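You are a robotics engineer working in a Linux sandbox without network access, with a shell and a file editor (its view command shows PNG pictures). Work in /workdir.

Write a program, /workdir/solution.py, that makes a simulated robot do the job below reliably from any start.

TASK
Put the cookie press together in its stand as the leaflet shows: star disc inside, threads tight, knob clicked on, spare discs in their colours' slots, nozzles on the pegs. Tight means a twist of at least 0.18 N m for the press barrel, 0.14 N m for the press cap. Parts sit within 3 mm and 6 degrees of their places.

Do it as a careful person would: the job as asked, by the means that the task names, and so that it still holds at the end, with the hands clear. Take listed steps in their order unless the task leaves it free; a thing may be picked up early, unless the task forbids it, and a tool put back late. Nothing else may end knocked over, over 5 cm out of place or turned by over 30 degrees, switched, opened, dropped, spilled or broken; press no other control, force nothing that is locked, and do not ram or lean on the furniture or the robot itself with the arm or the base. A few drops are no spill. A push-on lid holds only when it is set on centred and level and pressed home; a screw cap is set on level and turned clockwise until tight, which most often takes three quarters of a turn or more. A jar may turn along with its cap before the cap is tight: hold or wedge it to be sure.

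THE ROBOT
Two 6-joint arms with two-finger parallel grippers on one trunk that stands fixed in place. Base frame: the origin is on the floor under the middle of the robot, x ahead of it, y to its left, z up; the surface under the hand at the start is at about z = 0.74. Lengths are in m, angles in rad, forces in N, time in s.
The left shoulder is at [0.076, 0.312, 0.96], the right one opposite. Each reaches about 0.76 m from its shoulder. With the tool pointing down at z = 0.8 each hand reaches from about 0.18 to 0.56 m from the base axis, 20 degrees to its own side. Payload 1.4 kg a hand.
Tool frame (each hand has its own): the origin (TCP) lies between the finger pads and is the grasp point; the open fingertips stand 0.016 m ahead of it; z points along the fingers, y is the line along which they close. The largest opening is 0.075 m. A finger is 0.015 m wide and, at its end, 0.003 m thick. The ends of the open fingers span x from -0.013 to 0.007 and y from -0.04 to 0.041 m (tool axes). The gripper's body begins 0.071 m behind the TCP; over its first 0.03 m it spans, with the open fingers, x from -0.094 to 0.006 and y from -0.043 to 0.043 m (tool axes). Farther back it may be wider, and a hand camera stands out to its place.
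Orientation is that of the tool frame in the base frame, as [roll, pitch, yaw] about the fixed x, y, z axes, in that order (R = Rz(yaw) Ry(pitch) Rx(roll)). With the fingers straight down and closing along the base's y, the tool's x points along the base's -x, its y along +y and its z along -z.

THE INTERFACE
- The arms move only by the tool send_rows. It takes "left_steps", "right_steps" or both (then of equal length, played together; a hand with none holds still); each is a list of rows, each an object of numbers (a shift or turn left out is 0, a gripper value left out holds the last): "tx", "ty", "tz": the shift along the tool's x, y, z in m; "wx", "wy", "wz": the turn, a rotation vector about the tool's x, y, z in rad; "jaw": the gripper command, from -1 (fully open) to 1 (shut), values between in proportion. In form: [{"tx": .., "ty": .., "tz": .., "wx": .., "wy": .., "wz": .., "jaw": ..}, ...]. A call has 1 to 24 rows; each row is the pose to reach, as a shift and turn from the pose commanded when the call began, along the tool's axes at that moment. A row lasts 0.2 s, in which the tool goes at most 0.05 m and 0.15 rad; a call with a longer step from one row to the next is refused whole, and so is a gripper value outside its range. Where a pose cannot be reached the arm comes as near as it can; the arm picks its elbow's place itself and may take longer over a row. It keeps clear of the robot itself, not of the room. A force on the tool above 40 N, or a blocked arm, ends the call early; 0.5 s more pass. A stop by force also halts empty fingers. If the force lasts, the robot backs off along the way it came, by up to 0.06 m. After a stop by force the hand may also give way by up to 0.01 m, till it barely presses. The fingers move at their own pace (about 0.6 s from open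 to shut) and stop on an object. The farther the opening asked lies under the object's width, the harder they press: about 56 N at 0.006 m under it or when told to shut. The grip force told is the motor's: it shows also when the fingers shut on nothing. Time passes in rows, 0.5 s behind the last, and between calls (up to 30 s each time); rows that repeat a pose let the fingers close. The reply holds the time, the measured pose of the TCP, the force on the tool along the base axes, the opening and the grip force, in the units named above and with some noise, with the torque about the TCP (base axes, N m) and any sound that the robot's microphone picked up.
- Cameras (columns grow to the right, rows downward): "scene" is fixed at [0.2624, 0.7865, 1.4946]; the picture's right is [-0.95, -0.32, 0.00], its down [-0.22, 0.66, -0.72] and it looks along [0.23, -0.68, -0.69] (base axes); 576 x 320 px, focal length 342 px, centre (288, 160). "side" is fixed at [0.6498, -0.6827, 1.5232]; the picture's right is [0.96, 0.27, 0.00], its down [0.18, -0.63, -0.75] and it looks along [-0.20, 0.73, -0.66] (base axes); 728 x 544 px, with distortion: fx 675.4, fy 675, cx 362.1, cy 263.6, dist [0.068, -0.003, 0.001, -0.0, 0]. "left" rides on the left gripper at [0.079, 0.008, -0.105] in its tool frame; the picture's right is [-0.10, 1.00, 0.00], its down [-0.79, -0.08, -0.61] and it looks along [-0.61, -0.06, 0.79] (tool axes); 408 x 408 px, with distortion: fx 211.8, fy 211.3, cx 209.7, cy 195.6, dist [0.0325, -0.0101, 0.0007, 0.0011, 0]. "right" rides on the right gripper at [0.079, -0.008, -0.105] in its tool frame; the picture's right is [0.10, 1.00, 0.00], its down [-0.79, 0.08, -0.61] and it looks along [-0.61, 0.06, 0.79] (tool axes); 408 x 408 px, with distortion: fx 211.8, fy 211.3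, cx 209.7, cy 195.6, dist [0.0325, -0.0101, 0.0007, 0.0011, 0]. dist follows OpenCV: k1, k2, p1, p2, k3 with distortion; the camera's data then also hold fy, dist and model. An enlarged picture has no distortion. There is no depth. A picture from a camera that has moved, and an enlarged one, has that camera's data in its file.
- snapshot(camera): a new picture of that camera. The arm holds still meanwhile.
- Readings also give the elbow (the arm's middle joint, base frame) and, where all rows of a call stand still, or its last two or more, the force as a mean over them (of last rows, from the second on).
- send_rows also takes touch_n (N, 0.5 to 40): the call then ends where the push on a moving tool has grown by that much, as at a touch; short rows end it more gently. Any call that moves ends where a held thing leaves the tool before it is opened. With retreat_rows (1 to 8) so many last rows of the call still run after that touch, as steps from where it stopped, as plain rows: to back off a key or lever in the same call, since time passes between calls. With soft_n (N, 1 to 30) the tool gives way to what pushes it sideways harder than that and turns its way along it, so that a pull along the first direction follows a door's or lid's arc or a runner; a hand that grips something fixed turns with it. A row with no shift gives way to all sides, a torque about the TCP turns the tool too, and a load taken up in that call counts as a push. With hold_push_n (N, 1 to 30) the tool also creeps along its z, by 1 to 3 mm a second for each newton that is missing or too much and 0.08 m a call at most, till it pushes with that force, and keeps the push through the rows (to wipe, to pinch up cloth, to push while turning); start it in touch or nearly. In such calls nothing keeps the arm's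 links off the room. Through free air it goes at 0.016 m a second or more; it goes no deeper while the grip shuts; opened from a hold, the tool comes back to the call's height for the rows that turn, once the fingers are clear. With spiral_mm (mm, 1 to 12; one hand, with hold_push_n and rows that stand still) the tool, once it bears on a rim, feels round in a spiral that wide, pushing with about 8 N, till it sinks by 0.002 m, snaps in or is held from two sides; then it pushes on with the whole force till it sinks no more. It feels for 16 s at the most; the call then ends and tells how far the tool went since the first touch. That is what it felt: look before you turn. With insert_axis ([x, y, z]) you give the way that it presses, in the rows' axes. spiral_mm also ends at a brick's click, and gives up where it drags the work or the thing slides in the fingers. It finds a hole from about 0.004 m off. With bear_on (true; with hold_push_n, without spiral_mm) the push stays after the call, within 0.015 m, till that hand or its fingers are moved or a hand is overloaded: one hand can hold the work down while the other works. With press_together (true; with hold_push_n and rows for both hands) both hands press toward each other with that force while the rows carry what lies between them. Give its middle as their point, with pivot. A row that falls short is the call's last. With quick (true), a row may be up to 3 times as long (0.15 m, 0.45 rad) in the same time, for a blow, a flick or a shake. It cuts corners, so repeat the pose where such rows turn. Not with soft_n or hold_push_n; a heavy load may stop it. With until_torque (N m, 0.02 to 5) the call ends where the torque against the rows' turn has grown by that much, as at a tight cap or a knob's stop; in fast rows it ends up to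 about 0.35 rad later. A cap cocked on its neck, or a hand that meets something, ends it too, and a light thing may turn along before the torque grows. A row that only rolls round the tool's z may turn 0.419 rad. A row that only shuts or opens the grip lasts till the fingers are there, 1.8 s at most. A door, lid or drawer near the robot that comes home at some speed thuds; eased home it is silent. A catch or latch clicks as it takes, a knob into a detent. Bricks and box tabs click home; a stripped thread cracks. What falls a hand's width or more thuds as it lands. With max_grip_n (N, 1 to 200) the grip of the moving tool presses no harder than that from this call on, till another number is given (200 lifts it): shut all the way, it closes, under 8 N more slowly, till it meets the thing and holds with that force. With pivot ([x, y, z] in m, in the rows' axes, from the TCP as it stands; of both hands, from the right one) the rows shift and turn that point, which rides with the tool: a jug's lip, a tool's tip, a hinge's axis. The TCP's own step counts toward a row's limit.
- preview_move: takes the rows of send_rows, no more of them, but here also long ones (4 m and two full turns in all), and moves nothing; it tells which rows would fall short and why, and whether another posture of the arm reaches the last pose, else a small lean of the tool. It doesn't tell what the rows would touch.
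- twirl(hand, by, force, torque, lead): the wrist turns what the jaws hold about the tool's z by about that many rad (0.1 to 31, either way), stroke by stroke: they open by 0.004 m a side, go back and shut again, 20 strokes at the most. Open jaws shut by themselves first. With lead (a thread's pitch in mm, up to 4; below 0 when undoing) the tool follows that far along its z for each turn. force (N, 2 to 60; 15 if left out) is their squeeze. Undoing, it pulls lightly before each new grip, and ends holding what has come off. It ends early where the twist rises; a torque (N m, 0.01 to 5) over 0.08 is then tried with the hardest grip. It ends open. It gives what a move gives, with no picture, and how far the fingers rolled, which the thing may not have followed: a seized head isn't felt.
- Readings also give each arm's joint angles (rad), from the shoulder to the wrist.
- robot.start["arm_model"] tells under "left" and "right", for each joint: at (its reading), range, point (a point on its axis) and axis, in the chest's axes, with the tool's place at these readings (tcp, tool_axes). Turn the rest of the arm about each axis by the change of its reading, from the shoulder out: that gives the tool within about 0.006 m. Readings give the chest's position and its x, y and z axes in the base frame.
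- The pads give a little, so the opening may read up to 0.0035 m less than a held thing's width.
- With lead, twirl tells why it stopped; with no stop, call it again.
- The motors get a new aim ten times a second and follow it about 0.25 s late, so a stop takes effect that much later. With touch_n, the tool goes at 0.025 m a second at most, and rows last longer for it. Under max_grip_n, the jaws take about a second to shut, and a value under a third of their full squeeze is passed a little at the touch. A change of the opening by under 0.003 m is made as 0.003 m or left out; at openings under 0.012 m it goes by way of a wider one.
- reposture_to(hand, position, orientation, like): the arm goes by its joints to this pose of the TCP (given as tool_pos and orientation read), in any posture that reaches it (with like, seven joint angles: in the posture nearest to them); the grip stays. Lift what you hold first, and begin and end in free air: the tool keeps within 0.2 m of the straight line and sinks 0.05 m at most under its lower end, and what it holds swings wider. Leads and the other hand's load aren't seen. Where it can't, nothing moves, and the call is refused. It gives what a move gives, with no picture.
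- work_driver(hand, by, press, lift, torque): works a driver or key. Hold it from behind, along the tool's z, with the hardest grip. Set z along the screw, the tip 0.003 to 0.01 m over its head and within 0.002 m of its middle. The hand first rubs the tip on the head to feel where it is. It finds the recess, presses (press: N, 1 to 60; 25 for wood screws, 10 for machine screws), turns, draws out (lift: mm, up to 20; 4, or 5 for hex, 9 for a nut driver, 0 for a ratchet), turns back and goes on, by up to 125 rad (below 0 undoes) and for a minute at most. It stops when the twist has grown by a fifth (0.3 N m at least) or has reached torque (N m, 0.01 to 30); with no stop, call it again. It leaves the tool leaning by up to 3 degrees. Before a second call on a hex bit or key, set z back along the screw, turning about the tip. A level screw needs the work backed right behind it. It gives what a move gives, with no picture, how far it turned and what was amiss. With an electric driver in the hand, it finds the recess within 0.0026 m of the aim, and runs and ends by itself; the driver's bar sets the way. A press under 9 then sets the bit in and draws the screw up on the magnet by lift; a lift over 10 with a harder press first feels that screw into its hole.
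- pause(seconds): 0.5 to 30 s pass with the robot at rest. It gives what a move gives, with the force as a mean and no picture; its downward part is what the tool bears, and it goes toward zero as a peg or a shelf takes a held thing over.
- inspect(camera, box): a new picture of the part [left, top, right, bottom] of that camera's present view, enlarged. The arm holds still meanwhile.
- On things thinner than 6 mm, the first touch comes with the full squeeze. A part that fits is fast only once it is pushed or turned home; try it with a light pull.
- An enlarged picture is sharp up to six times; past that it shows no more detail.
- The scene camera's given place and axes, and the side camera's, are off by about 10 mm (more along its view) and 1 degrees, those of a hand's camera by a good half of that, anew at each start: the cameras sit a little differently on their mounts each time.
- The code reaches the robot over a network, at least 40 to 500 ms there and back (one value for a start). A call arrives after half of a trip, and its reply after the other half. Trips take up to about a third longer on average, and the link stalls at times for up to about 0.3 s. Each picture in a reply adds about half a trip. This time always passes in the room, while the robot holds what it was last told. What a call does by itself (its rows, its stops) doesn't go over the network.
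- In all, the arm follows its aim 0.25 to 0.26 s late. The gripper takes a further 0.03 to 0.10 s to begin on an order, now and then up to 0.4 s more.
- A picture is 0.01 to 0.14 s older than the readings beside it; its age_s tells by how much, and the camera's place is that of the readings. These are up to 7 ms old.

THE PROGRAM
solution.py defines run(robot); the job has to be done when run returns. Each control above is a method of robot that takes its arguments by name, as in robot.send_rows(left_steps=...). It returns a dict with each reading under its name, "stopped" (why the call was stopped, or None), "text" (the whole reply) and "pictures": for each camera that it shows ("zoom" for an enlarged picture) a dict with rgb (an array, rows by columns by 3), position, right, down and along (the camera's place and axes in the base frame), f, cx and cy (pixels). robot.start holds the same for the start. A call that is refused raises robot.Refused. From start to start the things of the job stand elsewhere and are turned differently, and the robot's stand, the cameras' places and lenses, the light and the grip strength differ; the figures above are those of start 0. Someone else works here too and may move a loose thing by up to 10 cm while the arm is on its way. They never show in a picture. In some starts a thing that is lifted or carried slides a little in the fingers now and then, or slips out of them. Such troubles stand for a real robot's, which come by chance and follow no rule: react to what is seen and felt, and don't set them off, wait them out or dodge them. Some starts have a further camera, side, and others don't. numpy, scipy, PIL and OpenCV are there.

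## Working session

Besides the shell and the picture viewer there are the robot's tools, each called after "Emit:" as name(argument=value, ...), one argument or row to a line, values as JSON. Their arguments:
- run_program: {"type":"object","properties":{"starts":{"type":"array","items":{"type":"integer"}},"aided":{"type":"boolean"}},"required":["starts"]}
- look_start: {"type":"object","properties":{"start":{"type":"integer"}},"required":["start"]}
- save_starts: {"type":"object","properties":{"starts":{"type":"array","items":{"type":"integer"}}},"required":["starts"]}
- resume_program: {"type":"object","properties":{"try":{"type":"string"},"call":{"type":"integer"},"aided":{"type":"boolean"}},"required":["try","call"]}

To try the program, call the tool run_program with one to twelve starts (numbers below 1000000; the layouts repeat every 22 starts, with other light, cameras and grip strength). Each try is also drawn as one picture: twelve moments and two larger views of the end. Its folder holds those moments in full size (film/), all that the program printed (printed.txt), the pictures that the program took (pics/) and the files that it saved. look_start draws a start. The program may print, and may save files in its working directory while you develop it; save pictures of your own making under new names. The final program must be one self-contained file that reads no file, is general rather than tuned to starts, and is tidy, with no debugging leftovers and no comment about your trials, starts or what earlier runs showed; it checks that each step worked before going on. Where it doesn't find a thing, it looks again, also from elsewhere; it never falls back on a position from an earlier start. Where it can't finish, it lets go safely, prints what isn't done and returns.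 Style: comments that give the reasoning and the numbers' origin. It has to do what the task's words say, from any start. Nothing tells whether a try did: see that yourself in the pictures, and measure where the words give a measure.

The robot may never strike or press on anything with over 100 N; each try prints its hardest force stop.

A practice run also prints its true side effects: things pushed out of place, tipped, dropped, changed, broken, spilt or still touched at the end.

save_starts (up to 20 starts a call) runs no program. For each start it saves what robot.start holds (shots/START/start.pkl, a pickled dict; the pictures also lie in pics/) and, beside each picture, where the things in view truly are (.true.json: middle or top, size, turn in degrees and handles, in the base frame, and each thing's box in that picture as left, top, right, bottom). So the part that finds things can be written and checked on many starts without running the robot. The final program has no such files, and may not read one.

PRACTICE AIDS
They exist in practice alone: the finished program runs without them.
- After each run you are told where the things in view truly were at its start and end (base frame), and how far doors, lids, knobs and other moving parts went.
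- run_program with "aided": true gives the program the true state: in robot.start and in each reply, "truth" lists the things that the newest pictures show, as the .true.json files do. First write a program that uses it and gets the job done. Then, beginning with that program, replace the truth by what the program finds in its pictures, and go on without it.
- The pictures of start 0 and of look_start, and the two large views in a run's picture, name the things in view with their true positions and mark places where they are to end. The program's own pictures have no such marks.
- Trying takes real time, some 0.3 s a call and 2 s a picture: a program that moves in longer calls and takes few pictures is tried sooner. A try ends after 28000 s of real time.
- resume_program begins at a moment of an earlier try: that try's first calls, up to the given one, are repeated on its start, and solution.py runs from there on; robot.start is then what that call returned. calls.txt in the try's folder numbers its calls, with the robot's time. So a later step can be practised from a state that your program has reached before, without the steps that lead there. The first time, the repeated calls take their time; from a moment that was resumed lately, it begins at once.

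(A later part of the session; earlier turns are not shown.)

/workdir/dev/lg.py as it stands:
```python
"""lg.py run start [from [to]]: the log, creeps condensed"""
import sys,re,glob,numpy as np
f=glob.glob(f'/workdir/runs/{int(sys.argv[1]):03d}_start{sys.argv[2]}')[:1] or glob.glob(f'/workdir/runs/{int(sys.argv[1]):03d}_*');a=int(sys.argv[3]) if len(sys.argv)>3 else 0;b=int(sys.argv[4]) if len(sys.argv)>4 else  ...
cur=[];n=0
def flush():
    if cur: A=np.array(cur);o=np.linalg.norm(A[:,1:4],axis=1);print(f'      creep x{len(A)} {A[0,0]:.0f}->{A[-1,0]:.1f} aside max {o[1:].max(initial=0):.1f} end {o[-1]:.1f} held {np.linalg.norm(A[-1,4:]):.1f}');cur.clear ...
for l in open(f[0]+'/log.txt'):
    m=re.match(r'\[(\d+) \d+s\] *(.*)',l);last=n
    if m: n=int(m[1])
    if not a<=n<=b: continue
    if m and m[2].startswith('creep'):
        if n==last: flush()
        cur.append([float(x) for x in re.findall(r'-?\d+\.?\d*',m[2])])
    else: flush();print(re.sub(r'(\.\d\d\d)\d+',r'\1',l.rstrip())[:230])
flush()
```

```bash
cd /workdir && python3 dev/lg.py 043 111 1060 1245 | cut -c1-230 | grep -v "  creep" | head -150
```

```text
[1064 1078s] spot plunger 2 0.682 226 [-0.3 0.1 0.3 -0. -0.1 0. ]
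[1064 1078s] askew [ 2.7 -1.6 -85.2 0.9 0.5 -0. ] [ 0.1 -0. 0. ] plunger [0.586, 0.059, 0.903] y-139 t1
[1074 1086s]   push 0 82.098 [ 2.3 0.6 82.1] [-0.7 -0.3 0.3] [-7.2 2.8 -0.6]
[1075 1087s]   push 2 82.077 [ 1.6 1.2 81.3] [-0.4 0.2 0.2] [-2.2 0.1 3.5]
[1076 1088s]   push 4 81.051 [ 3.3 0.1 79.5] [-0.4 -0.2 0. ] [-1.5 0.1 5.8]
[1077 1089s]   push 4 80.944 [ 3.2 -1.4 79.3] [-0.5 -0.2 -0.1] [-1.9 -0.2 5.9]
[1078 1090s]   push 6 80.210 [ 4.7 -0.2 77.8] [-0.5 -0.4 0.1] [-3.9 1.8 6.2]
[1079 1092s]   push 8 79.800 [ 5.4 -1.8 76.6] [-0.6 -0.6 -0. ] [-0.9 1.5 9.4]
[1080 1093s]   push 10 79.061 [ 6.1 -1.1 75.1] [-0.6 -0.5 -0. ] [-2.2 0.6 11.5]
[1081 1094s]   push 12 73.592 [ 4.5 -0.9 68.8] [-0.3 0. -0. ] [ 0. -0.1 11.6]
[1082 1095s]   push 12 66.429 [ 4.9 -0.7 61.6] [-0.4 0. -0. ] [ 0.1 0.2 12.8]
[1083 1096s]   push 11 60.174 [ 7.4 -2.4 55.8] [-0.6 -0.6 -0.1] [-0.5 -0.2 11.6]
[1084 1097s]   push 10 58.950 [10.4 -3.8 55. ] [-0.9 -1.1 -0.1] [-2.1 1.1 11.8]
[1085 1098s]   push 10 59.051 [10.8 -3.8 55.1] [-1. -1.2 -0.1] [-1.7 0. 12.1]
[1086 1099s]   push 12 54.697 [ 9.7 -4.2 49.9] [-1. -1.1 -0. ] [ 1.6 -0.9 12.8]
[1087 1100s]   push 12 50.995 [10.1 -4.4 46.2] [-0.9 -1.1 0. ] [ 0.9 -0.5 12.3]
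[1088 1101s]   push 12 47.357 [ 9.9 -4.5 42.6] [-0.9 -1. -0. ] [ 1.2 -0.3 12.9]
[1089 1101s]   push 12 43.153 [10.3 -4. 38.4] [-0.9 -1. 0. ] [ 0.4 -1. 12.4]
[1090 1102s]   push 12 39.753 [10.2 -3.8 35. ] [-0.9 -1.1 0.1] [ 1. -0.7 13. ]
[1091 1103s]   push 12 36.087 [10.1 -3.4 31.3] [-0.9 -1.1 0.1] [ 1.7 -0.7 12.4]
[1092 1104s]   push 12 31.884 [ 9.9 -3.4 27.1] [-0.9 -1. 0.1] [-0.3 -0.2 11.7]
[1093 1105s]   push 12 27.220 [10.4 -3.4 22.4] [-0.9 -0.9 0.1] [ 1.3 -0.6 12.4]
[1094 1106s]   push 12 23.429 [10.1 -4.1 18.6] [-0.9 -1. 0. ] [ 1.4 -1.1 12.4]
[1095 1106s]   push 12 21.504 [10.1 -4. 16.7] [-0.9 -1. 0. ] [ 0.4 -0.5 12.1]
[1096 1107s]   push 12 19.310 [10.1 -3.6 14.5] [-0.9 -1.1 0.1] [ 0.4 -1.3 12.8]
[1097 1108s]   push 12 15.922 [ 9.9 -3.9 11.1] [-0.8 -0.9 0. ] [ 0.6 -1.3 12.6]
[1098 1109s]   push 12 12.608 [10. -4.1 7.8] [-0.9 -0.9 0. ] [ 1.3 -0.2 12.4]
[1099 1110s]   push 12 8.974 [ 9.9 -4.2 4.2] [-0.8 -0.8 0. ] [ 0.6 -0.2 12.9]
[1100 1110s]   push 12 5.217 [10.2 -3.7 0.4] [-0.8 -0.9 0.1] [ 0.9 -1. 12.1]
[1101 1111s]   push 12 1.979 [ 9.6 -4.4 -2.8] [-0.9 -1. 0.1] [ 0.3 -0.3 13.1]
[1102 1112s]   push 12 1.795 [ 9.8 -4.5 -3. ] [-1. -1. 0.1] [-0.7 0.6 14.2]
[1103 1113s]   push 14 1.721 [ 9.9 -4.4 -3.9] [-0.9 -1.1 -0. ] [-0.6 -0.3 16.9]
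[1108 1120s] spot stand 1 0.744 112 [1. 1. 1.8 0.1 0.1 0.1]
[1109 1120s] spot stand 1 0.816 126 [-1. 2.5 0.7 -0.1 0.1 0.1]
[1111 1120s] spot plunger 2 0.476 91 [-5.9 3. 1.3 3.3 5.8 -0.1]
[1113 1120s] wider plunger 0.555 87 [-6.5 0.6 -2.2 2.6 8.2 -8.2]
[1113 1120s] INSERTED plunger [14.6 -5.4 4.4 1.9 4.4 -0. ] plunger [0.596, 0.054, 0.822] y-134 t9 | stand [0.589, 0.056, 0.756] y-94 t0
[1113 1120s] SETBACK plunger the plunger does not sit right [<FrameSummary file solution.py, line 2385 in run>, <FrameSummary file solution.py, line 2340 in fit>]
[1151 1143s] found stand 0.811 [591.6 60.7 755.1] [-0. 0. 10.]
[1151 1143s] found leaflet 0.865 [782.2 116.6 873.2] [ 0. 0. 10.]
[1151 1143s] found first board 0.838 [ 544.1 -200.7 744.4] [ 0. 0. 10.]
[1151 1143s] found second board 0.825 [541.5 361. 744.4] [ 0. 0. 10.]
[1151 1143s] found barrel 0.629 [591.6 61.1 804.7] [ 0.1 0. 10. ]
[1151 1143s] found plunger 0.501 [601.9 57.6 821.4] [ 0.8 -0.4 10. ]
[1161 1184s] found plunger 0.646 [599.3 58.4 821. ] [ 1.6 -0.5 9.9]
[1161 1184s] found ring 0.735 [591.4 61.2 767.2] [ 0.2 -0. 10. ]
[1161 1184s] found cap 0.714 [570.4 282.4 757.8] [ 0.2 0.1 10. ]
[1161 1184s] found red disc 0.856 [618.7 -30.5 779.8] [-10. 0.7 0. ]
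[1161 1184s] found green disc 0.873 [552.2 -23.4 780.8] [-10. 0.8 -0. ]
[1161 1184s] found blue disc 0.842 [585.8 -26.4 780.4] [-10. 0.6 -0.1]
[1161 1184s] found knob 0.809 [ 452. -126.3 761.1] [ 0.8 -0.2 10. ]
[1161 1184s] found first nozzle 0.723 [571.2 123.2 778. ] [-0. 0. 10.]
[1161 1184s] found second nozzle 0.761 [575.2 166.2 777.9] [ 0.1 0.1 10. ]
[1161 1184s] found third nozzle 0.735 [623.3 143.8 777.7] [ 0.2 0.1 10. ]
[1162 1216s] CHECKPOINT plunger
[1162 1216s] plan plunger 0.319 L9/45 (0.59,0.06,t0)
[1164 1220s] spot plunger 1 0.601 44 [ 2.2 -1.8 2.5 0.2 0.4 -0.1]
[1169 1223s] spot plunger 1 0.645 43 [-0.2 -0.1 -0.4 -0.1 0. 0. ]
[1178 1231s] gripped 0.007 0.009 51.5
[1180 1233s] spot plunger 1 0.486 83 [-7.1 3.2 1.6 1.5 3.4 -0.1]
[1181 1233s] wider plunger 0.524 82 [-10.9 6.2 0.4 4.6 5.3 4.7]
[1181 1233s] plan plunger 0.165 (0.59,0.06,t0)
[1185 1245s] spot stand 1 0.785 79 [ 2.6 2.1 2. 0. -0. 0. ]
[1186 1245s] spot stand 1 0.875 83 [-2.3 4.1 1.3 -0. 0.1 0.3]
[1188 1245s] spot barrel 2 0.113 196 [ 0.3 0.4 0.6 0.2 -0.2 0. ]
[1190 1245s] wider barrel 0.166 209 [-8.3 1.8 4. 2.6 6.6 4.1]
[1190 1245s] SETBACK plunger the barrel is not where it should be [<FrameSummary file solution.py, line 2331 in fit>, <FrameSummary file solution.py, line 2300 in insert>, <FrameSummary file solution.py, line 2026 in line_up>, <Fr
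[1230 1277s] found stand 0.785 [591.1 62.2 755.2] [-0. 0. 10.]
[1230 1277s] found leaflet 0.838 [781.7 118.4 873.3] [ 0. 0. 10.]
[1230 1277s] found first board 0.836 [ 544.4 -199.5 744.3] [ 0. 0. 10.]
[1230 1277s] found second board 0.719 [541. 361.9 744.3] [ 0.1 0. 10. ]
[1231 1281s] CHECKPOINT plunger
[1231 1281s] plan plunger 0.164 (0.59,0.06,t0)
[1235 1292s] spot stand 1 0.860 72 [ 1.3 -1.8 1.8 0. 0. -0.2]
[1237 1292s] spot barrel 2 0.054 200 [ 0.1 -0.1 -0.2 -0.1 -0.1 -0. ]
[1239 1292s] wider barrel 0.163 223 [ 0. 6.2 8.5 1.1 0.9 -4.7]
[1239 1292s] SETBACK plunger the barrel is not where it should be [<FrameSummary file solution.py, line 2331 in fit>, <FrameSummary file solution.py, line 2300 in insert>, <FrameSummary file solution.py, line 2026 in line_up>, <Fr
```

```bash
cd /workdir && for s in 110 111 112 113 114 115 116 117; do echo "== $s"; python3 dev/lg.py 043 $s | grep -E "INSERTED plunger" -B12 | grep -E "INSERTED|push" | tail -4 | cut -c1-200; done; cat dev/t44.py
```

```text
== 110
[1235 1576s] INSERTED plunger [-5.1 -5.3 1.8 2.4 -3.1 0. ] plunger [0.462, 0.105, 0.821] y-171 t6 | stand [0.466, 0.108, 0.756] y25 t0
[1315 1701s]   push 0 0.950 [0.2 0.9 1. ] [ 0.4 -0.7 0.1] [-2.2 0.1 2. ]
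[1316 1703s]   push 2 0.737 [-0.2 0.1 -0.1] [ 0.2 -0.4 0.1] [-0.2 0. 4.8]
[1325 1713s] INSERTED plunger [-0.8 0. 2. 0.2 -0.9 0. ] plunger [0.465, 0.109, 0.821] y-172 t1 | stand [0.466, 0.108, 0.756] y25 t0
== 111
[1101 1111s]   push 12 1.979 [ 9.6 -4.4 -2.8] [-0.9 -1. 0.1] [ 0.3 -0.3 13.1]
[1102 1112s]   push 12 1.795 [ 9.8 -4.5 -3. ] [-1. -1. 0.1] [-0.7 0.6 14.2]
[1103 1113s]   push 14 1.721 [ 9.9 -4.4 -3.9] [-0.9 -1.1 -0. ] [-0.6 -0.3 16.9]
[1113 1120s] INSERTED plunger [14.6 -5.4 4.4 1.9 4.4 -0. ] plunger [0.596, 0.054, 0.822] y-134 t9 | stand [0.589, 0.056, 0.756] y-94 t0
== 112
[945 1031s]   push 10 -0.754 [-2.2 -0.6 -4.8] [0. 0.3 0. ] [-2.5 -2.4 11.9]
[946 1032s]   push 10 -0.928 [-2.1 -0.6 -4.9] [0. 0.3 0. ] [-1.5 -0.9 13.6]
[947 1033s]   push 12 -0.8 [-1.9 -0.7 -5.6] [ 0. 0.3 -0. ] [-0.4 -1.2 15.8]
[955 1040s] INSERTED plunger [ 0.1 0.1 0.5 -0.1 -0.3 -0. ] plunger [0.438, 0.05, 0.819] y102 t0 | stand [0.438, 0.05, 0.756] y15 t0
== 113
[948 1376s]   push 7 -1.396 [-0.1 2. -4.2] [0.2 0.1 0.1] [-0.8 0.2 10.2]
[949 1377s]   push 7 -1.674 [-0.1 2. -4.5] [0.2 0.1 0.1] [-1.1 0.6 11.4]
[950 1378s]   push 9 -1.129 [ 0.2 1.2 -4.7] [ 0.1 -0.2 0. ] [ 0.3 -0.1 13.1]
[958 1386s] INSERTED plunger [ 1. 1.1 0.8 0.6 0.8 -0. ] plunger [0.502, 0.12, 0.82] y98 t1 | stand [0.501, 0.12, 0.756] y-27 t0
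== 114
[981 1164s]   push 21 -1.454 [-6. -9.8 -9.9] [-1.6 0.9 0. ] [-1.8 -1.2 25. ]
[982 1165s]   push 21 -3.777 [ -6. -10.5 -12.2] [-1.6 0.9 -0. ] [-1.2 -1. 25.5]
[983 1167s]   push 21 -4.005 [ -6.9 -8.9 -12.4] [-1.7 0.8 0.2] [-3.2 -5.2 25.3]
[991 1176s] INSERTED plunger [ 0.2 0.6 0.6 0.2 -0. 0. ] plunger [0.456, 0.111, 0.819] y141 t0 | stand [0.456, 0.11, 0.756] y-52 t0
== 115
[1024 1200s]   push 10 -1.293 [-1.4 -0.4 -5.3] [-0.2 0.2 0.3] [-1. 0.4 12.4]
[1025 1202s]   push 10 -1.607 [-1.5 0.1 -5.6] [-0.2 0.2 0.3] [ 0.3 0.1 14.1]
[1026 1203s]   push 12 -1.203 [-1.2 0.1 -6. ] [ 0.1 -0.1 0.1] [-1.3 -0.7 14.4]
[1034 1209s] INSERTED plunger [-0. -0. 0.4 -0.3 -0.1 -0. ] plunger [0.48, -0.015, 0.82] y-138 t0 | stand [0.48, -0.015, 0.756] y-163 t0
== 116
[1078 1346s]   push 5 0.373 [-2.5 1.1 -1.6] [-0.1 0.4 0.1] [-0.5 0.4 6.8]
[1079 1347s]   push 5 -0.344 [-2.6 0.8 -2.3] [-0.1 0.3 0.1] [-0.8 -0.2 9.9]
[1080 1349s]   push 7 0.199 [-2.9 0.7 -2.6] [0. 0.3 0.1] [-0.4 0.9 9.5]
[1088 1355s] INSERTED plunger [ 0.2 -0.2 0.4 -0.3 -0.1 0. ] plunger [0.57, 0.171, 0.82] y-148 t0 | stand [0.57, 0.171, 0.756] y104 t0
== 117
[919 1098s]   push 10 1.563 [-1.3 -0.2 -2.4] [ 0. 0.2 -0. ] [-0.7 -1. 12.3]
[920 1099s]   push 10 0.571 [-1.2 -0.1 -3.4] [ 0. 0.2 -0. ] [ 0.3 -0.4 11.4]
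[921 1100s]   push 12 0.493 [-1.4 -0.8 -4.3] [ 0.1 0. -0. ] [ 1.5 -0.1 15.5]
[929 1107s] INSERTED plunger [-0.1 0.1 0.6 -0.6 -0.6 -0. ] plunger [0.518, 0.092, 0.82] y102 t1 | stand [0.519, 0.092, 0.756] y142 t0
from lag import *
np.set_printoptions(precision=1,suppress=True,linewidth=200)
r=Run(eval(sys.argv[1]));a,b=int(sys.argv[2]),int(sys.argv[3]);side=sys.argv[4];L={e['n']:e for e in lags(r) if e['side']==side}
for n,name,k,o in r.log[a-1:b]:
    if n in L: print(n,'t%.1f'%o['t'],'aim',L[n]['P'][:3,3]*1000,'read',np.array(o[side+'_tool_pos'])*1000,'lag',(L[n]['aim']-L[n]['q'])/DEG,'w',o[side+'_gripper_width'])
    elif n in r.byn and r.byn[n]['side']==side: print(n,'    pic',np.array(r.byn[n]['readings'][side+'_tool_pos'])*1000)
```

```bash
cd /workdir && cat src/35_kinds.py src/15_parts.py
```

```text
# --------------------------------------------------------------------------
# What is known of each kind of part: how it may lie and how it may be held.
# --------------------------------------------------------------------------

PLAY = 11 * MM  # how much wider than a part the fingers open
HOVER = 5 * MM  # from this height, fingertips feel their way down to a surface


@dataclass(eq=False)
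class Grip:
    tool: np.ndarray  # in the part's frame
    width: float
    cost: float = 0.0
    bears: bool = False  # the fingertips are set on what the part lies on

    @property
    def opening(self):
        return min(self.width + PLAY, OPEN)


def side_grips(width, height, depth, cost=0.0, leans=(-180, 180)):
    """Grips across the axis; the pads touch `depth` ahead of the TCP, the tips are at 16."""
    return [Grip(shift(z=height * MM) @ ry(np.pi - lean * DEG) @ shift(z=-depth * MM), width * MM, cost)
            for lean in np.arange(*leans, 7.5)]


def end_grip(length, depth, cost=0.0):
    """A grip along the axis, which lies `depth` ahead of the TCP."""
    return Grip(shift(z=length * MM / 2) @ rx(np.pi / 2) @ shift(z=-depth * MM), length * MM, cost)


def flat_grip(lean):
    """A grip on the rim of a disc that lies flat, with the fingertips' lowest corners.

    The more the hand leans, the sooner something else of it touches down first.
    """
    tool = ry(np.pi - lean * DEG) @ shift(*-TIPS) @ shift(-6 * MM * np.sign(lean))
    return Grip(tool, 47 * MM, 1.5 + (lean / 35) ** 4, bears=True)


def upended(thing):
    return thing.at(thing.pose @ shift(*thing.shape.middle) @ rx(np.pi) @ shift(*-thing.shape.middle))


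def tipped(thing):
    """The thing tipped up to eight sides, as if it had come to lie on some edge."""
    leaning = [displaced(thing, np.r_[0, 0, 0, turn, 0]) for turn in polygon(22 * DEG, 8)]
    return [other.at(shift(z=thing.bottom - other.bottom) @ other.pose) for other in leaning]


def resting(shape, tilt):
    """The pose of a tilted shape that lies on z = 0 with its middle over the origin."""
    pose = ry(tilt * DEG) @ rz(np.pi / 2) @ shift(*-shape.middle)
    return shift(z=-carry(pose, shape.corners)[:, 2].min()) @ pose


@dataclass(eq=False)
class Kind:
    shape: Shape
    colours: tuple
    rests: tuple  # tilts at which it comes to rest: the usual ones, then the others
    steady: tuple  # tilts at which it may be set down on the table
    squeeze: float  # N
    grips: list
    sides: int = 36
    reversible: bool = False

    @cached_property
    def turns(self):
        """The turns that leave the part as it is."""
        spins = Thing("spins", self.shape, rz(np.arange(self.sides) * 2 * np.pi / self.sides))
        return np.vstack([spins.pose, upended(spins).pose]) if self.reversible else spins.pose

    def offset(self, part, goal):
        """The shortest step, about its middle, that lays a part on a goal."""
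        goals = goal.pose @ self.turns
        turns = swing(part.axis, goals[:, :3, 2]) if self.sides > 6 else step_between(part.pose, goals)[:, 3:]
        return np.r_[goal.middle - part.middle, turns[dot(turns, turns).argmin()]]


def disc_kind(colour):
    grips = [end_grip(2, 23), *side_grips(47, 1, 11.5, 0.1, (-90, 90)), *map(flat_grip, np.arange(-35, 36, 7))]
    return Kind(DISC, (colour,), ((0,), (25, 90)), (), 20, grips, reversible=True)


def nozzle_kind():
    """Its cylinder is just long enough for two hands: one from the tip's side, one from the base's."""
    grips = [grip for depth, cost in ((11, 0), (13.5, 0.4))
             for grip in side_grips(25, 13, depth, cost, (-60, 60)) + side_grips(25, 4.5, depth + 0.5, cost, (60, 300))]
    return Kind(NOZZLE, STEEL, ((0,), (106,)), (0, 106), 25, [*grips, end_grip(42, 12, 1.5)])


STEEL = ("wood", "grey", "black")  # whatever it mirrors
NOZZLES = ["first nozzle", "second nozzle", "third nozzle"]
# The big ones come first, since they hide the others. The push fits need a hard squeeze.
KINDS = {
    "barrel": Kind(BARREL, STEEL, ((90,), (0, 76)), (0, 180, 90), 30,
                   side_grips(48, 62, 3) + side_grips(48, 42, 6, 0.1) + side_grips(48, 42, 11.5, 0.6)),
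    "plunger": Kind(PLUNGER, STEEL, ((0,), (99,)), (0, 99), 50, side_grips(9, 100, 7) + side_grips(9, 55, 10)
                    + side_grips(9, 78, 11, 0.5) + side_grips(9, 30, 10, 0.5)),
    "ring": Kind(RING, STEEL, ((0, 180), (90,)), (0,), 25,
                 side_grips(58, 19, 10, 0, (-90, 90)) + side_grips(58, 7, 10, 0, (90, 270)), sides=6),
    "cap": Kind(CAP, STEEL, ((0, 180), (18, 90, 162)), (0,), 25,
                side_grips(58, 12, 9, 0, (-90, 90)) + side_grips(58, 5, 9, 0, (90, 270))),
    "red disc": disc_kind("red"), "green disc": disc_kind("green"), "blue disc": disc_kind("blue"),
    "star disc": disc_kind("yellow"),
    "knob": Kind(KNOB, ("black",), ((0, 180), (58, 90)), (0,), 45, side_grips(38, 18, 5) + side_grips(38, 16, 11, 0.3)),
    **dict.fromkeys(NOZZLES, nozzle_kind()),
}


# --------------------------------------------------------------------------
# The things of the job, measured in enlarged pictures. A part's z axis points
# up when it is assembled, and its origin is at the middle of its lower end.
# --------------------------------------------------------------------------

DECK = 18.0  # top of the stand's plate
PEGS = [(-60, -24), (-105, -24), (-85, 26)]
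SLOT_X, SLOT_YS = 88.0, (33, 0, -33)
HOLDER_SPOTS, TRIVET = [(55, -20), (55, 20), (55, 60)], (58, -70)  # on the slotted board
BOARDS = ("first board", "second board")


def stand_shape():
    plate, wall = rectangle(260, 110), polygon(41.1, 6)
    solids = [prism(plate, 0, DECK), prism(wall, DECK - 2, 26, bore=33)]
    # An edge in a shaded corner shows half a millimetre up the wall.
    edges = [rim(plate, DECK - 0.4, TOP, 1.2, 10), rim(rectangle(259, 109), -0.4, FOOT, pitch=20),
             rim(wall, 26, TOP), rim(wall, DECK + 0.5, FOOT, pitch=10),
             rim(polygon(36.5, 6), 26, (180, 90)), rim(polygon(34.2, 6), DECK + 0.5, (180, 180), pitch=10)]
    flanks = []
    for y in SLOT_YS:
        holder = rectangle(55.1, 10.2, SLOT_X, y)
        solids.append(prism(holder, DECK - 2, 32))
        edges += [rim(holder, 32, TOP, pitch=6), rim(holder, DECK + 0.5, FOOT, pitch=6), uprights(holder, DECK, 32)]
    for x, y in PEGS:
        profile = [(8.3, DECK), (8.3, 27.3), (5.5, 30.5)]
        solids.append(turned(profile, x=x, y=y))
        edges += [circle(5.5, 30.5, (40, 90), count=12, x=x, y=y), circle(8.3, DECK, FOOT, count=14, x=x, y=y)]
        flanks += [flank(low, high, 3, x, y) for low, high in zip(profile, profile[1:])]
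    return Shape(solids, edges, flanks)


def board_shapes():
    """The plain drying board, the slotted one's disc holders and trivet, and both together."""
    slab = rectangle(210, 210)
    plain = Shape([prism(slab, 0, 10)], [rim(slab, 10, TOP, 1, 10), rim(slab, 0.5, FOOT, pitch=20)])
    outlines = [rectangle(55.1, 10.2, x, y) for x, y in HOLDER_SPOTS]
    holders = Shape([*(prism(outline, 8, 24) for outline in outlines), turned([(18, 8), (18, 19.5)], 0, *TRIVET)],
                    [rim(outline, z, faces, pitch=10) for outline in outlines for z, faces in ((24, TOP), (10, FOOT))])
    return plain, holders, Shape(plain.solids + holders.solids, [plain.edges, holders.edges])


def on_edge(x, y, floor):
    """The pose of a disc that stands in a slot."""
    return shift(x * MM, y * MM, (floor + 23.5) * MM) @ rx(np.pi / 2) @ shift(z=-MM)


def leaflet_shape():
    """A card on a prop, leaning back 30 degrees from the middle of its lower edge."""
    outline = np.array([(55, 210, 95), (0, 210, 0), (0, -210, 0), (55, -210, 95)])
    front = unit(np.array([-95, 0, 55]))
    return Shape([Solid([(x, y, z) for x, z in ((0, 0), (153, 265), (193, 0)) for y in (-210, 210)])],
                 [edge_rows(strew(a, b, np.linalg.norm(b - a) / 25), unit(b - a), front, front)
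                  for a, b in zip(outline, outline[1:])])


STAND, LEAFLET = stand_shape(), leaflet_shape()
PLAIN_BOARD, HOLDERS, SLOTTED_BOARD = board_shapes()
RACKS = [*(on_edge(x, y, 10) for x, y in HOLDER_SPOTS), shift(*np.r_[TRIVET, 19.5] * MM)]  # where discs dry
HEXAGON = polygon(33.5, 6)
RING = Shape([prism(HEXAGON, 3, 20, bore=26.6), prism(HEXAGON, 0, 4, bore=19.3)],
             [rim(HEXAGON, 20, TOP, 0.5), rim(HEXAGON, 0, BOTTOM, 0.5), uprights(HEXAGON, 0, 20, 2.1),
              circle(26.6, 20, ON_TOP), circle(19.3, 3.5, ON_TOP, count=24), circle(19.3, 0, UNDERNEATH)])
DISC = Shape([turned([(23.5, 0), (23.5, 2)])],
             [circle(23.5, 2, TOP, 0.4, count=48), circle(23.5, 0, BOTTOM, 0.4, count=48)])
NOZZLE = Shape([turned([(12.5, 0), (12.5, 14), (4.5, 42)])],
               [circle(12.5, 0, BOTTOM, count=24), circle(12.5, 14, (0, 16), 3, count=24),
                circle(3.2, 42, ON_TOP, count=8), circle(9.8, 0.5, UNDERNEATH, count=18)],
               [flank((12.5, 0), (12.5, 14)), flank((12.5, 14), (4.5, 42))])
BARREL = Shape([turned([(24, 0), (24, 85)], bore=21)],
               [circle(r, end - up * chamfer, (up * a, up * b)) for end, up in ((0, -1), (85, 1))
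                for r, chamfer, a, b in ((24, 1, 0, 45), (23, 0, 45, 90), (22, 0, 90, 90), (21, 1, 135, 135))],
               [flank((24, 3), (24, 82), 4)])
PLUNGER = Shape([turned([(18.5, 0), (20.5, 2), (20.5, 12)]), turned([(4.5, 10), (4.5, 110), (2.8, 112.5)])],
                [circle(20.4, 12, TOP, 0.5), circle(20.5, 2, (-45, 0)), circle(18.5, 0, (-90, -45), count=18),
                 circle(2.9, 112.5, (35, 90), count=8), circle(4.5, 110, (0, 35), count=10)],
                [flank((20.5, 2), (20.5, 12)), flank((4.5, 12), (4.5, 110))])
CAP = Shape([turned([(29, 0), (29, 15), (27, 17)])],
            [circle(27, 17, (45, 90)), circle(28.7, 15.3, (0, 45)), circle(28.7, 0, BOTTOM),
             circle(5.25, 17, ON_TOP, count=16), circle(26, 0, UNDERNEATH)],
            [flank((28.7, 0), (28.7, 15.3))])
KNOB = Shape([turned([(11, 8), (19, 13), (19, 22.5), (18, 25), (15.5, 26)]), turned([(11, 0), (11, 10)])],
             [circle(19, 26, TOP, 3.5), circle(19, 13, (-58, 0), 2.1), circle(11, 0, BOTTOM, count=20),
              circle(6.3, 0, UNDERNEATH, count=10)],
             [flank((19, 14), (19, 22.5)), flank((11, 0), (11, 8))])
```

```bash
cd /workdir/dev && OPENBLAS_NUM_THREADS=1 python3 t44.py "(43,111)" 1066 1110 left; OPENBLAS_NUM_THREADS=1 python3 t44.py "(43,114)" 975 988 left; OPENBLAS_NUM_THREADS=1 python3 t44.py "(43,114)" 975 988 right;  cd ..; python3 dev/lg.py 043 110 1180 1236 | cut -c1-200 | grep -v "  creep" | head -70
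```

```text
1067 t1080.2 aim [589.6  53.5 956.8] read [589.9  56.5 951.1] lag [ 0.3 -0.5 -0.1 -0.1  0.2 -0. ] w 0.0077
1068 t1081.0 aim [589.3  51.4 956.6] read [590.9  54.7 950.4] lag [ 0.5 -0.8  0.3 -0.2  0.4  0. ] w 0.0077
1069 t1081.8 aim [588.9  53.5 952.8] read [591.6  55.8 950.7] lag [ 0.4 -1.   1.6 -1.2  0.2 -0. ] w 0.0077
1070 t1082.5 aim [587.9  51.9 950.1] read [591.   55.3 948. ] lag [ 0.5 -1.   1.6 -1.3  0.4  0. ] w 0.0077
1071 t1083.3 aim [588.6  54.1 948.8] read [592.2  56.  947.8] lag [ 0.4 -1.1  1.9 -1.3  0.2 -0. ] w 0.0077
1072 t1084.0 aim [588.   51.9 946.3] read [593.   54.1 948. ] lag [ 0.5 -0.9  1.9 -0.9  0.4  0. ] w 0.0077
1073 t1084.8 aim [587.9  54.2 947.8] read [593.6  55.  948.1] lag [ 0.4 -1.3  2.1 -0.8  0.2 -0. ] w 0.0077
1074 t1086.2 aim [595.2  53.2 940.9] read [597.5  54.8 947.5] lag [ 0.4  0.6 -0.   0.4  0.4 -0.3] w 0.0077
1075 t1087.3 aim [587.8  56.5 924.8] read [597.6  54.8 946.7] lag [ 0.4  0.7  2.   0.6  0.4 -0.2] w 0.0077
1076 t1088.5 aim [580.   60.1 909. ] read [598.7  53.8 944.9] lag [ 0.3  1.5  2.3  2.8  0.4 -0. ] w 0.0077
1077 t1089.3 aim [579.9  60.2 906.7] read [598.6  52.3 944.7] lag [ 0.2  1.6  2.6  2.6  0.4 -0. ] w 0.0077
1078 t1090.4 aim [571.6  64.  892.4] read [599.9  53.7 943.2] lag [ 0.4  2.3  2.9  4.6  0.5 -0. ] w 0.0077
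1079 t1091.6 aim [562.7  68.1 876.8] read [600.1  52.2 942. ] lag [ 0.2  3.2  3.3  6.5  0.4 -0.1] w 0.0077
1080 t1092.8 aim [553.4  72.4 862.3] read [601.   52.8 940.5] lag [ 0.3  3.8  4.2  7.8  0.5 -0. ] w 0.0077
1081 t1093.9 aim [543.6  76.9 847.9] read [600.5  52.4 934.2] lag [ 0.3  4.1  5.1  9.   0.4 -0. ] w 0.0077
1082 t1094.9 aim [542.5  77.4 840.3] read [600.9  52.6 927. ] lag [ 0.3  4.2  4.9  9.3  0.5 -0. ] w 0.0077
1083 t1095.8 aim [546.4  75.5 838.9] read [602.4  51.4 921.2] lag [0.3 4.  4.3 9.3 0.5 0. ] w 0.0077
1084 t1096.9 aim [550.7  73.5 839.4] read [604.4  50.5 920.4] lag [0.3 3.7 4.7 8.4 0.6 0. ] w 0.0077
1085 t1097.7 aim [550.6  73.6 838.6] read [604.7  50.6 920.5] lag [0.3 3.7 4.8 8.3 0.6 0. ] w 0.0077
1086 t1098.8 aim [540.6  78.2 826.4] read [603.9  50.1 915.3] lag [ 0.3  4.4  4.4 10.8  0.5 -0.2] w 0.0077
1087 t1099.8 aim [539.9  78.5 821.3] read [604.2  49.8 911.6] lag [ 0.2  4.4  4.8 10.5  0.5 -0.2] w 0.0077
1088 t1100.6 aim [539.5  78.7 817.7] read [604.2  49.6 908. ] lag [ 0.2  4.3  5.  10.2  0.5 -0.2] w 0.0077
1089 t1101.3 aim [539.   78.9 814.2] read [604.6  50.1 903.8] lag [ 0.3  4.2  5.  10.3  0.5 -0.2] w 0.0077
1090 t1102.3 aim [538.5  79.1 810.1] read [604.3  50.4 900.4] lag [ 0.3  4.4  4.8 10.4  0.5 -0.2] w 0.0077
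1091 t1103.0 aim [538.1  79.3 806.8] read [604.3  50.8 896.7] lag [ 0.3  4.5  4.5 10.6  0.5 -0.2] w 0.0077
1092 t1103.8 aim [537.7  79.4 803.2] read [604.4  50.6 892.5] lag [ 0.3  4.3  4.9 10.3  0.5 -0.2] w 0.0077
1093 t1104.8 aim [537.2  79.7 799.2] read [605.   50.5 887.8] lag [ 0.3  4.1  5.1 10.2  0.5 -0.2] w 0.0077
1094 t1105.7 aim [536.6  79.9 794.6] read [604.6  49.9 884. ] lag [ 0.3  4.3  5.  10.2  0.5 -0.2] w 0.0077
1095 t1106.5 aim [536.2  80.1 791. ] read [604.5  50.  882.1] lag [ 0.3  4.4  5.2  9.9  0.5 -0.2] w 0.0077
1096 t1107.2 aim [536.   80.2 789.1] read [604.3  50.5 880. ] lag [ 0.3  4.5  4.9 10.2  0.5 -0.2] w 0.0077
1097 t1108.0 aim [535.7  80.3 787. ] read [604.5  50.  876.6] lag [ 0.3  4.2  5.2 10.   0.5 -0.2] w 0.0077
1098 t1108.8 aim [535.3  80.4 783.7] read [604.7  49.7 873.2] lag [ 0.3  4.2  5.2 10.   0.5 -0.2] w 0.0077
1099 t1109.5 aim [535.   80.6 780.5] read [604.8  49.5 869.6] lag [ 0.2  4.1  5.5  9.8  0.5 -0.2] w 0.0077
1100 t1110.3 aim [534.6  80.8 777. ] read [604.8  50.1 865.9] lag [ 0.3  4.2  5.2 10.   0.5 -0.2] w 0.0077
1101 t1111.1 aim [534.2  81.  773.4] read [604.3  49.6 862.6] lag [ 0.2  4.4  5.  10.1  0.5 -0.3] w 0.0077
1102 t1111.8 aim [533.8  81.1 770.2] read [604.4  49.5 862.4] lag [ 0.2  4.6  5.3  9.6  0.5 -0.3] w 0.0077
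1103 t1113.0 aim [522.5  86.3 758.7] read [604.2  49.5 861.5] lag [ 0.2  5.4  5.5 11.5  0.5 -0.2] w 0.0077
1104 t1116.6 aim [596.4  52.3 867.1] read [605.8  49.3 868.2] lag [ 0.3 -1.1  1.3  1.6  0.5 -0.2] w 0.0077
1105 t1117.3 aim [605.8  49.3 868.2] read [605.9  48.8 868.7] lag [ 0.   0.  -0.   0.1  0.1 -0.1] w 0.0077
1106 t1118.3 aim [605.8  49.3 868.2] read [605.9  48.7 868.6] lag [-0.   0.  -0.   0.1  0.  -0.1] w 0.0185
1107 t1120.4 aim [579.7  62.5 898.6] read [581.8  60.8 892.7] lag [-0.1 -1.   0.4  0.5  0.  -0.1] w 0.0185
1108     pic [581.8  60.8 892.7]
1110     pic [581.8  60.8 892.7]
988     pic [418.4 214.8 972.1]
990     pic [418.4 214.8 972.1]
977 t1159.2 aim [398.   46.9 764. ] read [453.3 100.2 859.2] lag [0.1 7.3 3.9 8.7 0.1 0.1] w 0.008
978 t1161.0 aim [389.7  38.5 754.1] read [453.3 100.2 858.7] lag [0.1 7.9 5.  9.4 0.1 0.1] w 0.008
979 t1162.3 aim [381.2  30.  745.1] read [451.8  98.9 856.1] lag [ 0.1  8.6  5.6 10.2  0.1  0.2] w 0.008
980 t1163.2 aim [380.8  29.7 742.7] read [452.3  98.5 856. ] lag [0.2 8.8 5.8 9.9 0.1 0.2] w 0.008
981 t1164.5 aim [372.2  21.  734.7] read [451.3  97.8 852.4] lag [ 0.1  9.5  5.7 11.8  0.1  0.4] w 0.008
982 t1165.4 aim [371.7  20.5 731.3] read [451.4  97.2 850. ] lag [ 0.2  9.7  5.6 11.6  0.1  0.3] w 0.008
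983 t1166.9 aim [371.3  20.2 729.1] read [450.3  98.9 849.9] lag [-0.1  9.8  6.  11.2 -0.1  0.4] w 0.008
984 t1171.4 aim [455.9 104.8 858.1] read [456.6 103.7 864.1] lag [ 0.1  0.8 -0.2 -0.2 -0.   0. ] w 0.008
985 t1172.2 aim [456.6 103.7 864.1] read [456.3 104.1 864.6] lag [-0.1  0.1 -0.   0.  -0.1  0. ] w 0.008
986 t1173.3 aim [456.6 103.7 864.1] read [456.7 103.6 864.3] lag [-0.   0.   0.  -0.  -0.1 -0. ] w 0.0189
987 t1175.8 aim [439.3  83.3 897.2] read [441.1  85.7 891.3] lag [-0.1 -1.1  0.5  0.5 -0.2 -0.1] w 0.0189
989     pic [441.1  85.7 891.3]
[1180 1510s] spot plunger 1 0.788 114 [-3.1 -1. -0.5 -0.5 1.2 -0. ]
[1180 1510s] plan plunger 0.154 (0.46,0.11,t0)
[1183 1520s] spot stand 1 0.849 164 [ 0.8 -1.4 -0.4 0. 0.1 -0.1]
[1184 1520s] spot stand 1 0.856 73 [ 0.6 1.4 0.9 0. -0.1 0.1]
[1186 1520s] spot barrel 2 0.835 237 [-0. -0.4 0.1 -0.2 0.2 -0. ]
[1188 1520s] spot plunger 2 0.801 228 [ 0. -0.5 0.1 1.1 -1.1 0.1]
[1188 1520s] askew [ 0.1 5.7 -101.4 -1. 0.4 0. ] [ 0.3 -0.1 0. ] plunger [0.466, 0.103, 0.921] y-165 t1
[1194 1528s] spot stand 1 0.828 80 [ 0.2 1.7 0.6 0. -0.1 0.1]
[1196 1528s] spot plunger 2 0.823 228 [ 0.8 0.4 0. 0.2 -0.4 0. ]
[1196 1528s] askew [ -1.1 1.3 -87.6 -1.1 0.9 0. ] [ 0.3 -0.1 0. ] plunger [0.467, 0.107, 0.907] y-165 t1
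[1202 1534s] spot stand 1 0.843 79 [ 0.5 1.8 1.2 0.1 -0.2 0.1]
[1204 1534s] spot plunger 2 0.847 228 [ 0.1 0.1 -0.1 0. 0. -0. ]
[1204 1534s] askew [ 0.9 0.1 -85.4 -1. 0.7 0. ] [ 0.3 -0.1 0. ] plunger [0.465, 0.108, 0.905] y-165 t1
[1207 1539s]   push 0 85.962 [ 1.9 0.4 86. ] [ 0.6 -0.3 -0.1] [-2.4 -3.1 -1.1]
[1208 1541s]   push 2 84.491 [-3.4 -3. 83.7] [-0.5 0.7 0. ] [1.9 1. 1.4]
[1209 1542s]   push 2 84.399 [-2.6 -3.7 83.6] [-0.4 0.8 -0.1] [2.7 2.7 2.8]
[1210 1543s]   push 4 84.382 [-2.2 -2.7 82.8] [-0.4 0.6 0. ] [-1. 0.2 2.2]
[1211 1544s]   push 6 83.655 [ 1. -1. 81.3] [-0. 0.4 -0.1] [-3.2 -2.6 4.3]
[1212 1546s]   push 8 83.960 [ 0.6 0.2 80.8] [ 0. 0.2 -0. ] [0. 0.3 7.2]
[1213 1547s]   push 10 83.358 [ 1.3 1.2 79.4] [ 0.1 0.2 -0. ] [-1.4 -1.9 6.4]
[1214 1549s]   push 12 82.426 [ 4.7 2.9 77.6] [ 0.5 -0.2 -0.1] [ 2.1 1.3 11.2]
[1215 1550s]   push 14 78.690 [ 5.7 4.7 73.1] [ 0.6 -0.5 -0.1] [ 2.7 2.4 12.1]
[1216 1551s]   push 14 77.760 [ 8.2 6.6 72.2] [ 1. -0.8 -0. ] [ 2.7 2.9 12.5]
[1217 1553s]   push 16 77.203 [ 9.8 9.6 70.8] [ 1.5 -1.3 0.1] [ 1.3 2. 13.4]
[1218 1554s]   push 18 77.143 [11.4 11.3 69.9] [ 1.8 -1.5 0.1] [ 3. 2.2 15. ]
[1219 1555s]   push 20 75.396 [ 9.7 10.5 67.4] [ 1.6 -1.4 0.1] [ 2.8 2.5 17.1]
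[1220 1556s]   push 20 75.854 [11.2 11.2 67.9] [ 1.8 -1.6 0.1] [ 0.8 1. 15.6]
[1221 1558s]   push 22 74.743 [10. 10.5 65.9] [ 1.5 -1.3 0.1] [ 2.2 1.8 17.6]
[1222 1559s]   push 22 74.044 [11.8 12.4 65.2] [ 1.9 -1.7 0.1] [ 2.6 1.9 18.7]
[1223 1560s]   push 24 72.238 [14.4 15.5 62.6] [ 2.3 -2.1 0.2] [ 1.2 0.4 17.6]
[1224 1561s]   push 24 70.830 [16.3 18.3 61.2] [ 2.7 -2.5 0.2] [ 5. 5.9 20. ]
[1225 1563s]   push 24 12.313 [-36.4 -35.8 2.7] [-7.6 7.8 0.1] [ 0.2 0.3 12.6]
[1226 1565s]   push 23 -3.341 [-28. -27.4 -12.5] [-5. 5.3 0.1] [-1.4 -1.2 25.6]
[1227 1566s]   push 22 -8.863 [-26. -25.1 -17.7] [-4.3 4.6 0.1] [-3.2 -3. 27.2]
[1232 1576s] spot stand 1 0.864 154 [ 1.1 -0.9 -0.2 0. 0. -0.1]
[1233 1576s] spot stand 1 0.840 153 [ 1.3 0.4 1.2 0. -0. -0.1]
[1235 1576s] spot plunger 2 0.629 92 [ 6.7 7.9 6.2 3.9 -4.8 0. ]
[1235 1576s] INSERTED plunger [-5.1 -5.3 1.8 2.4 -3.1 0. ] plunger [0.462, 0.105, 0.821] y-171 t6 | stand [0.466, 0.108, 0.756] y25 t0
[1235 1576s] SETBACK plunger the plunger does not sit right [<FrameSummary file solution.py, line 2385 in run>, <FrameSummary file solution.py, line 2340 in fit>]
```

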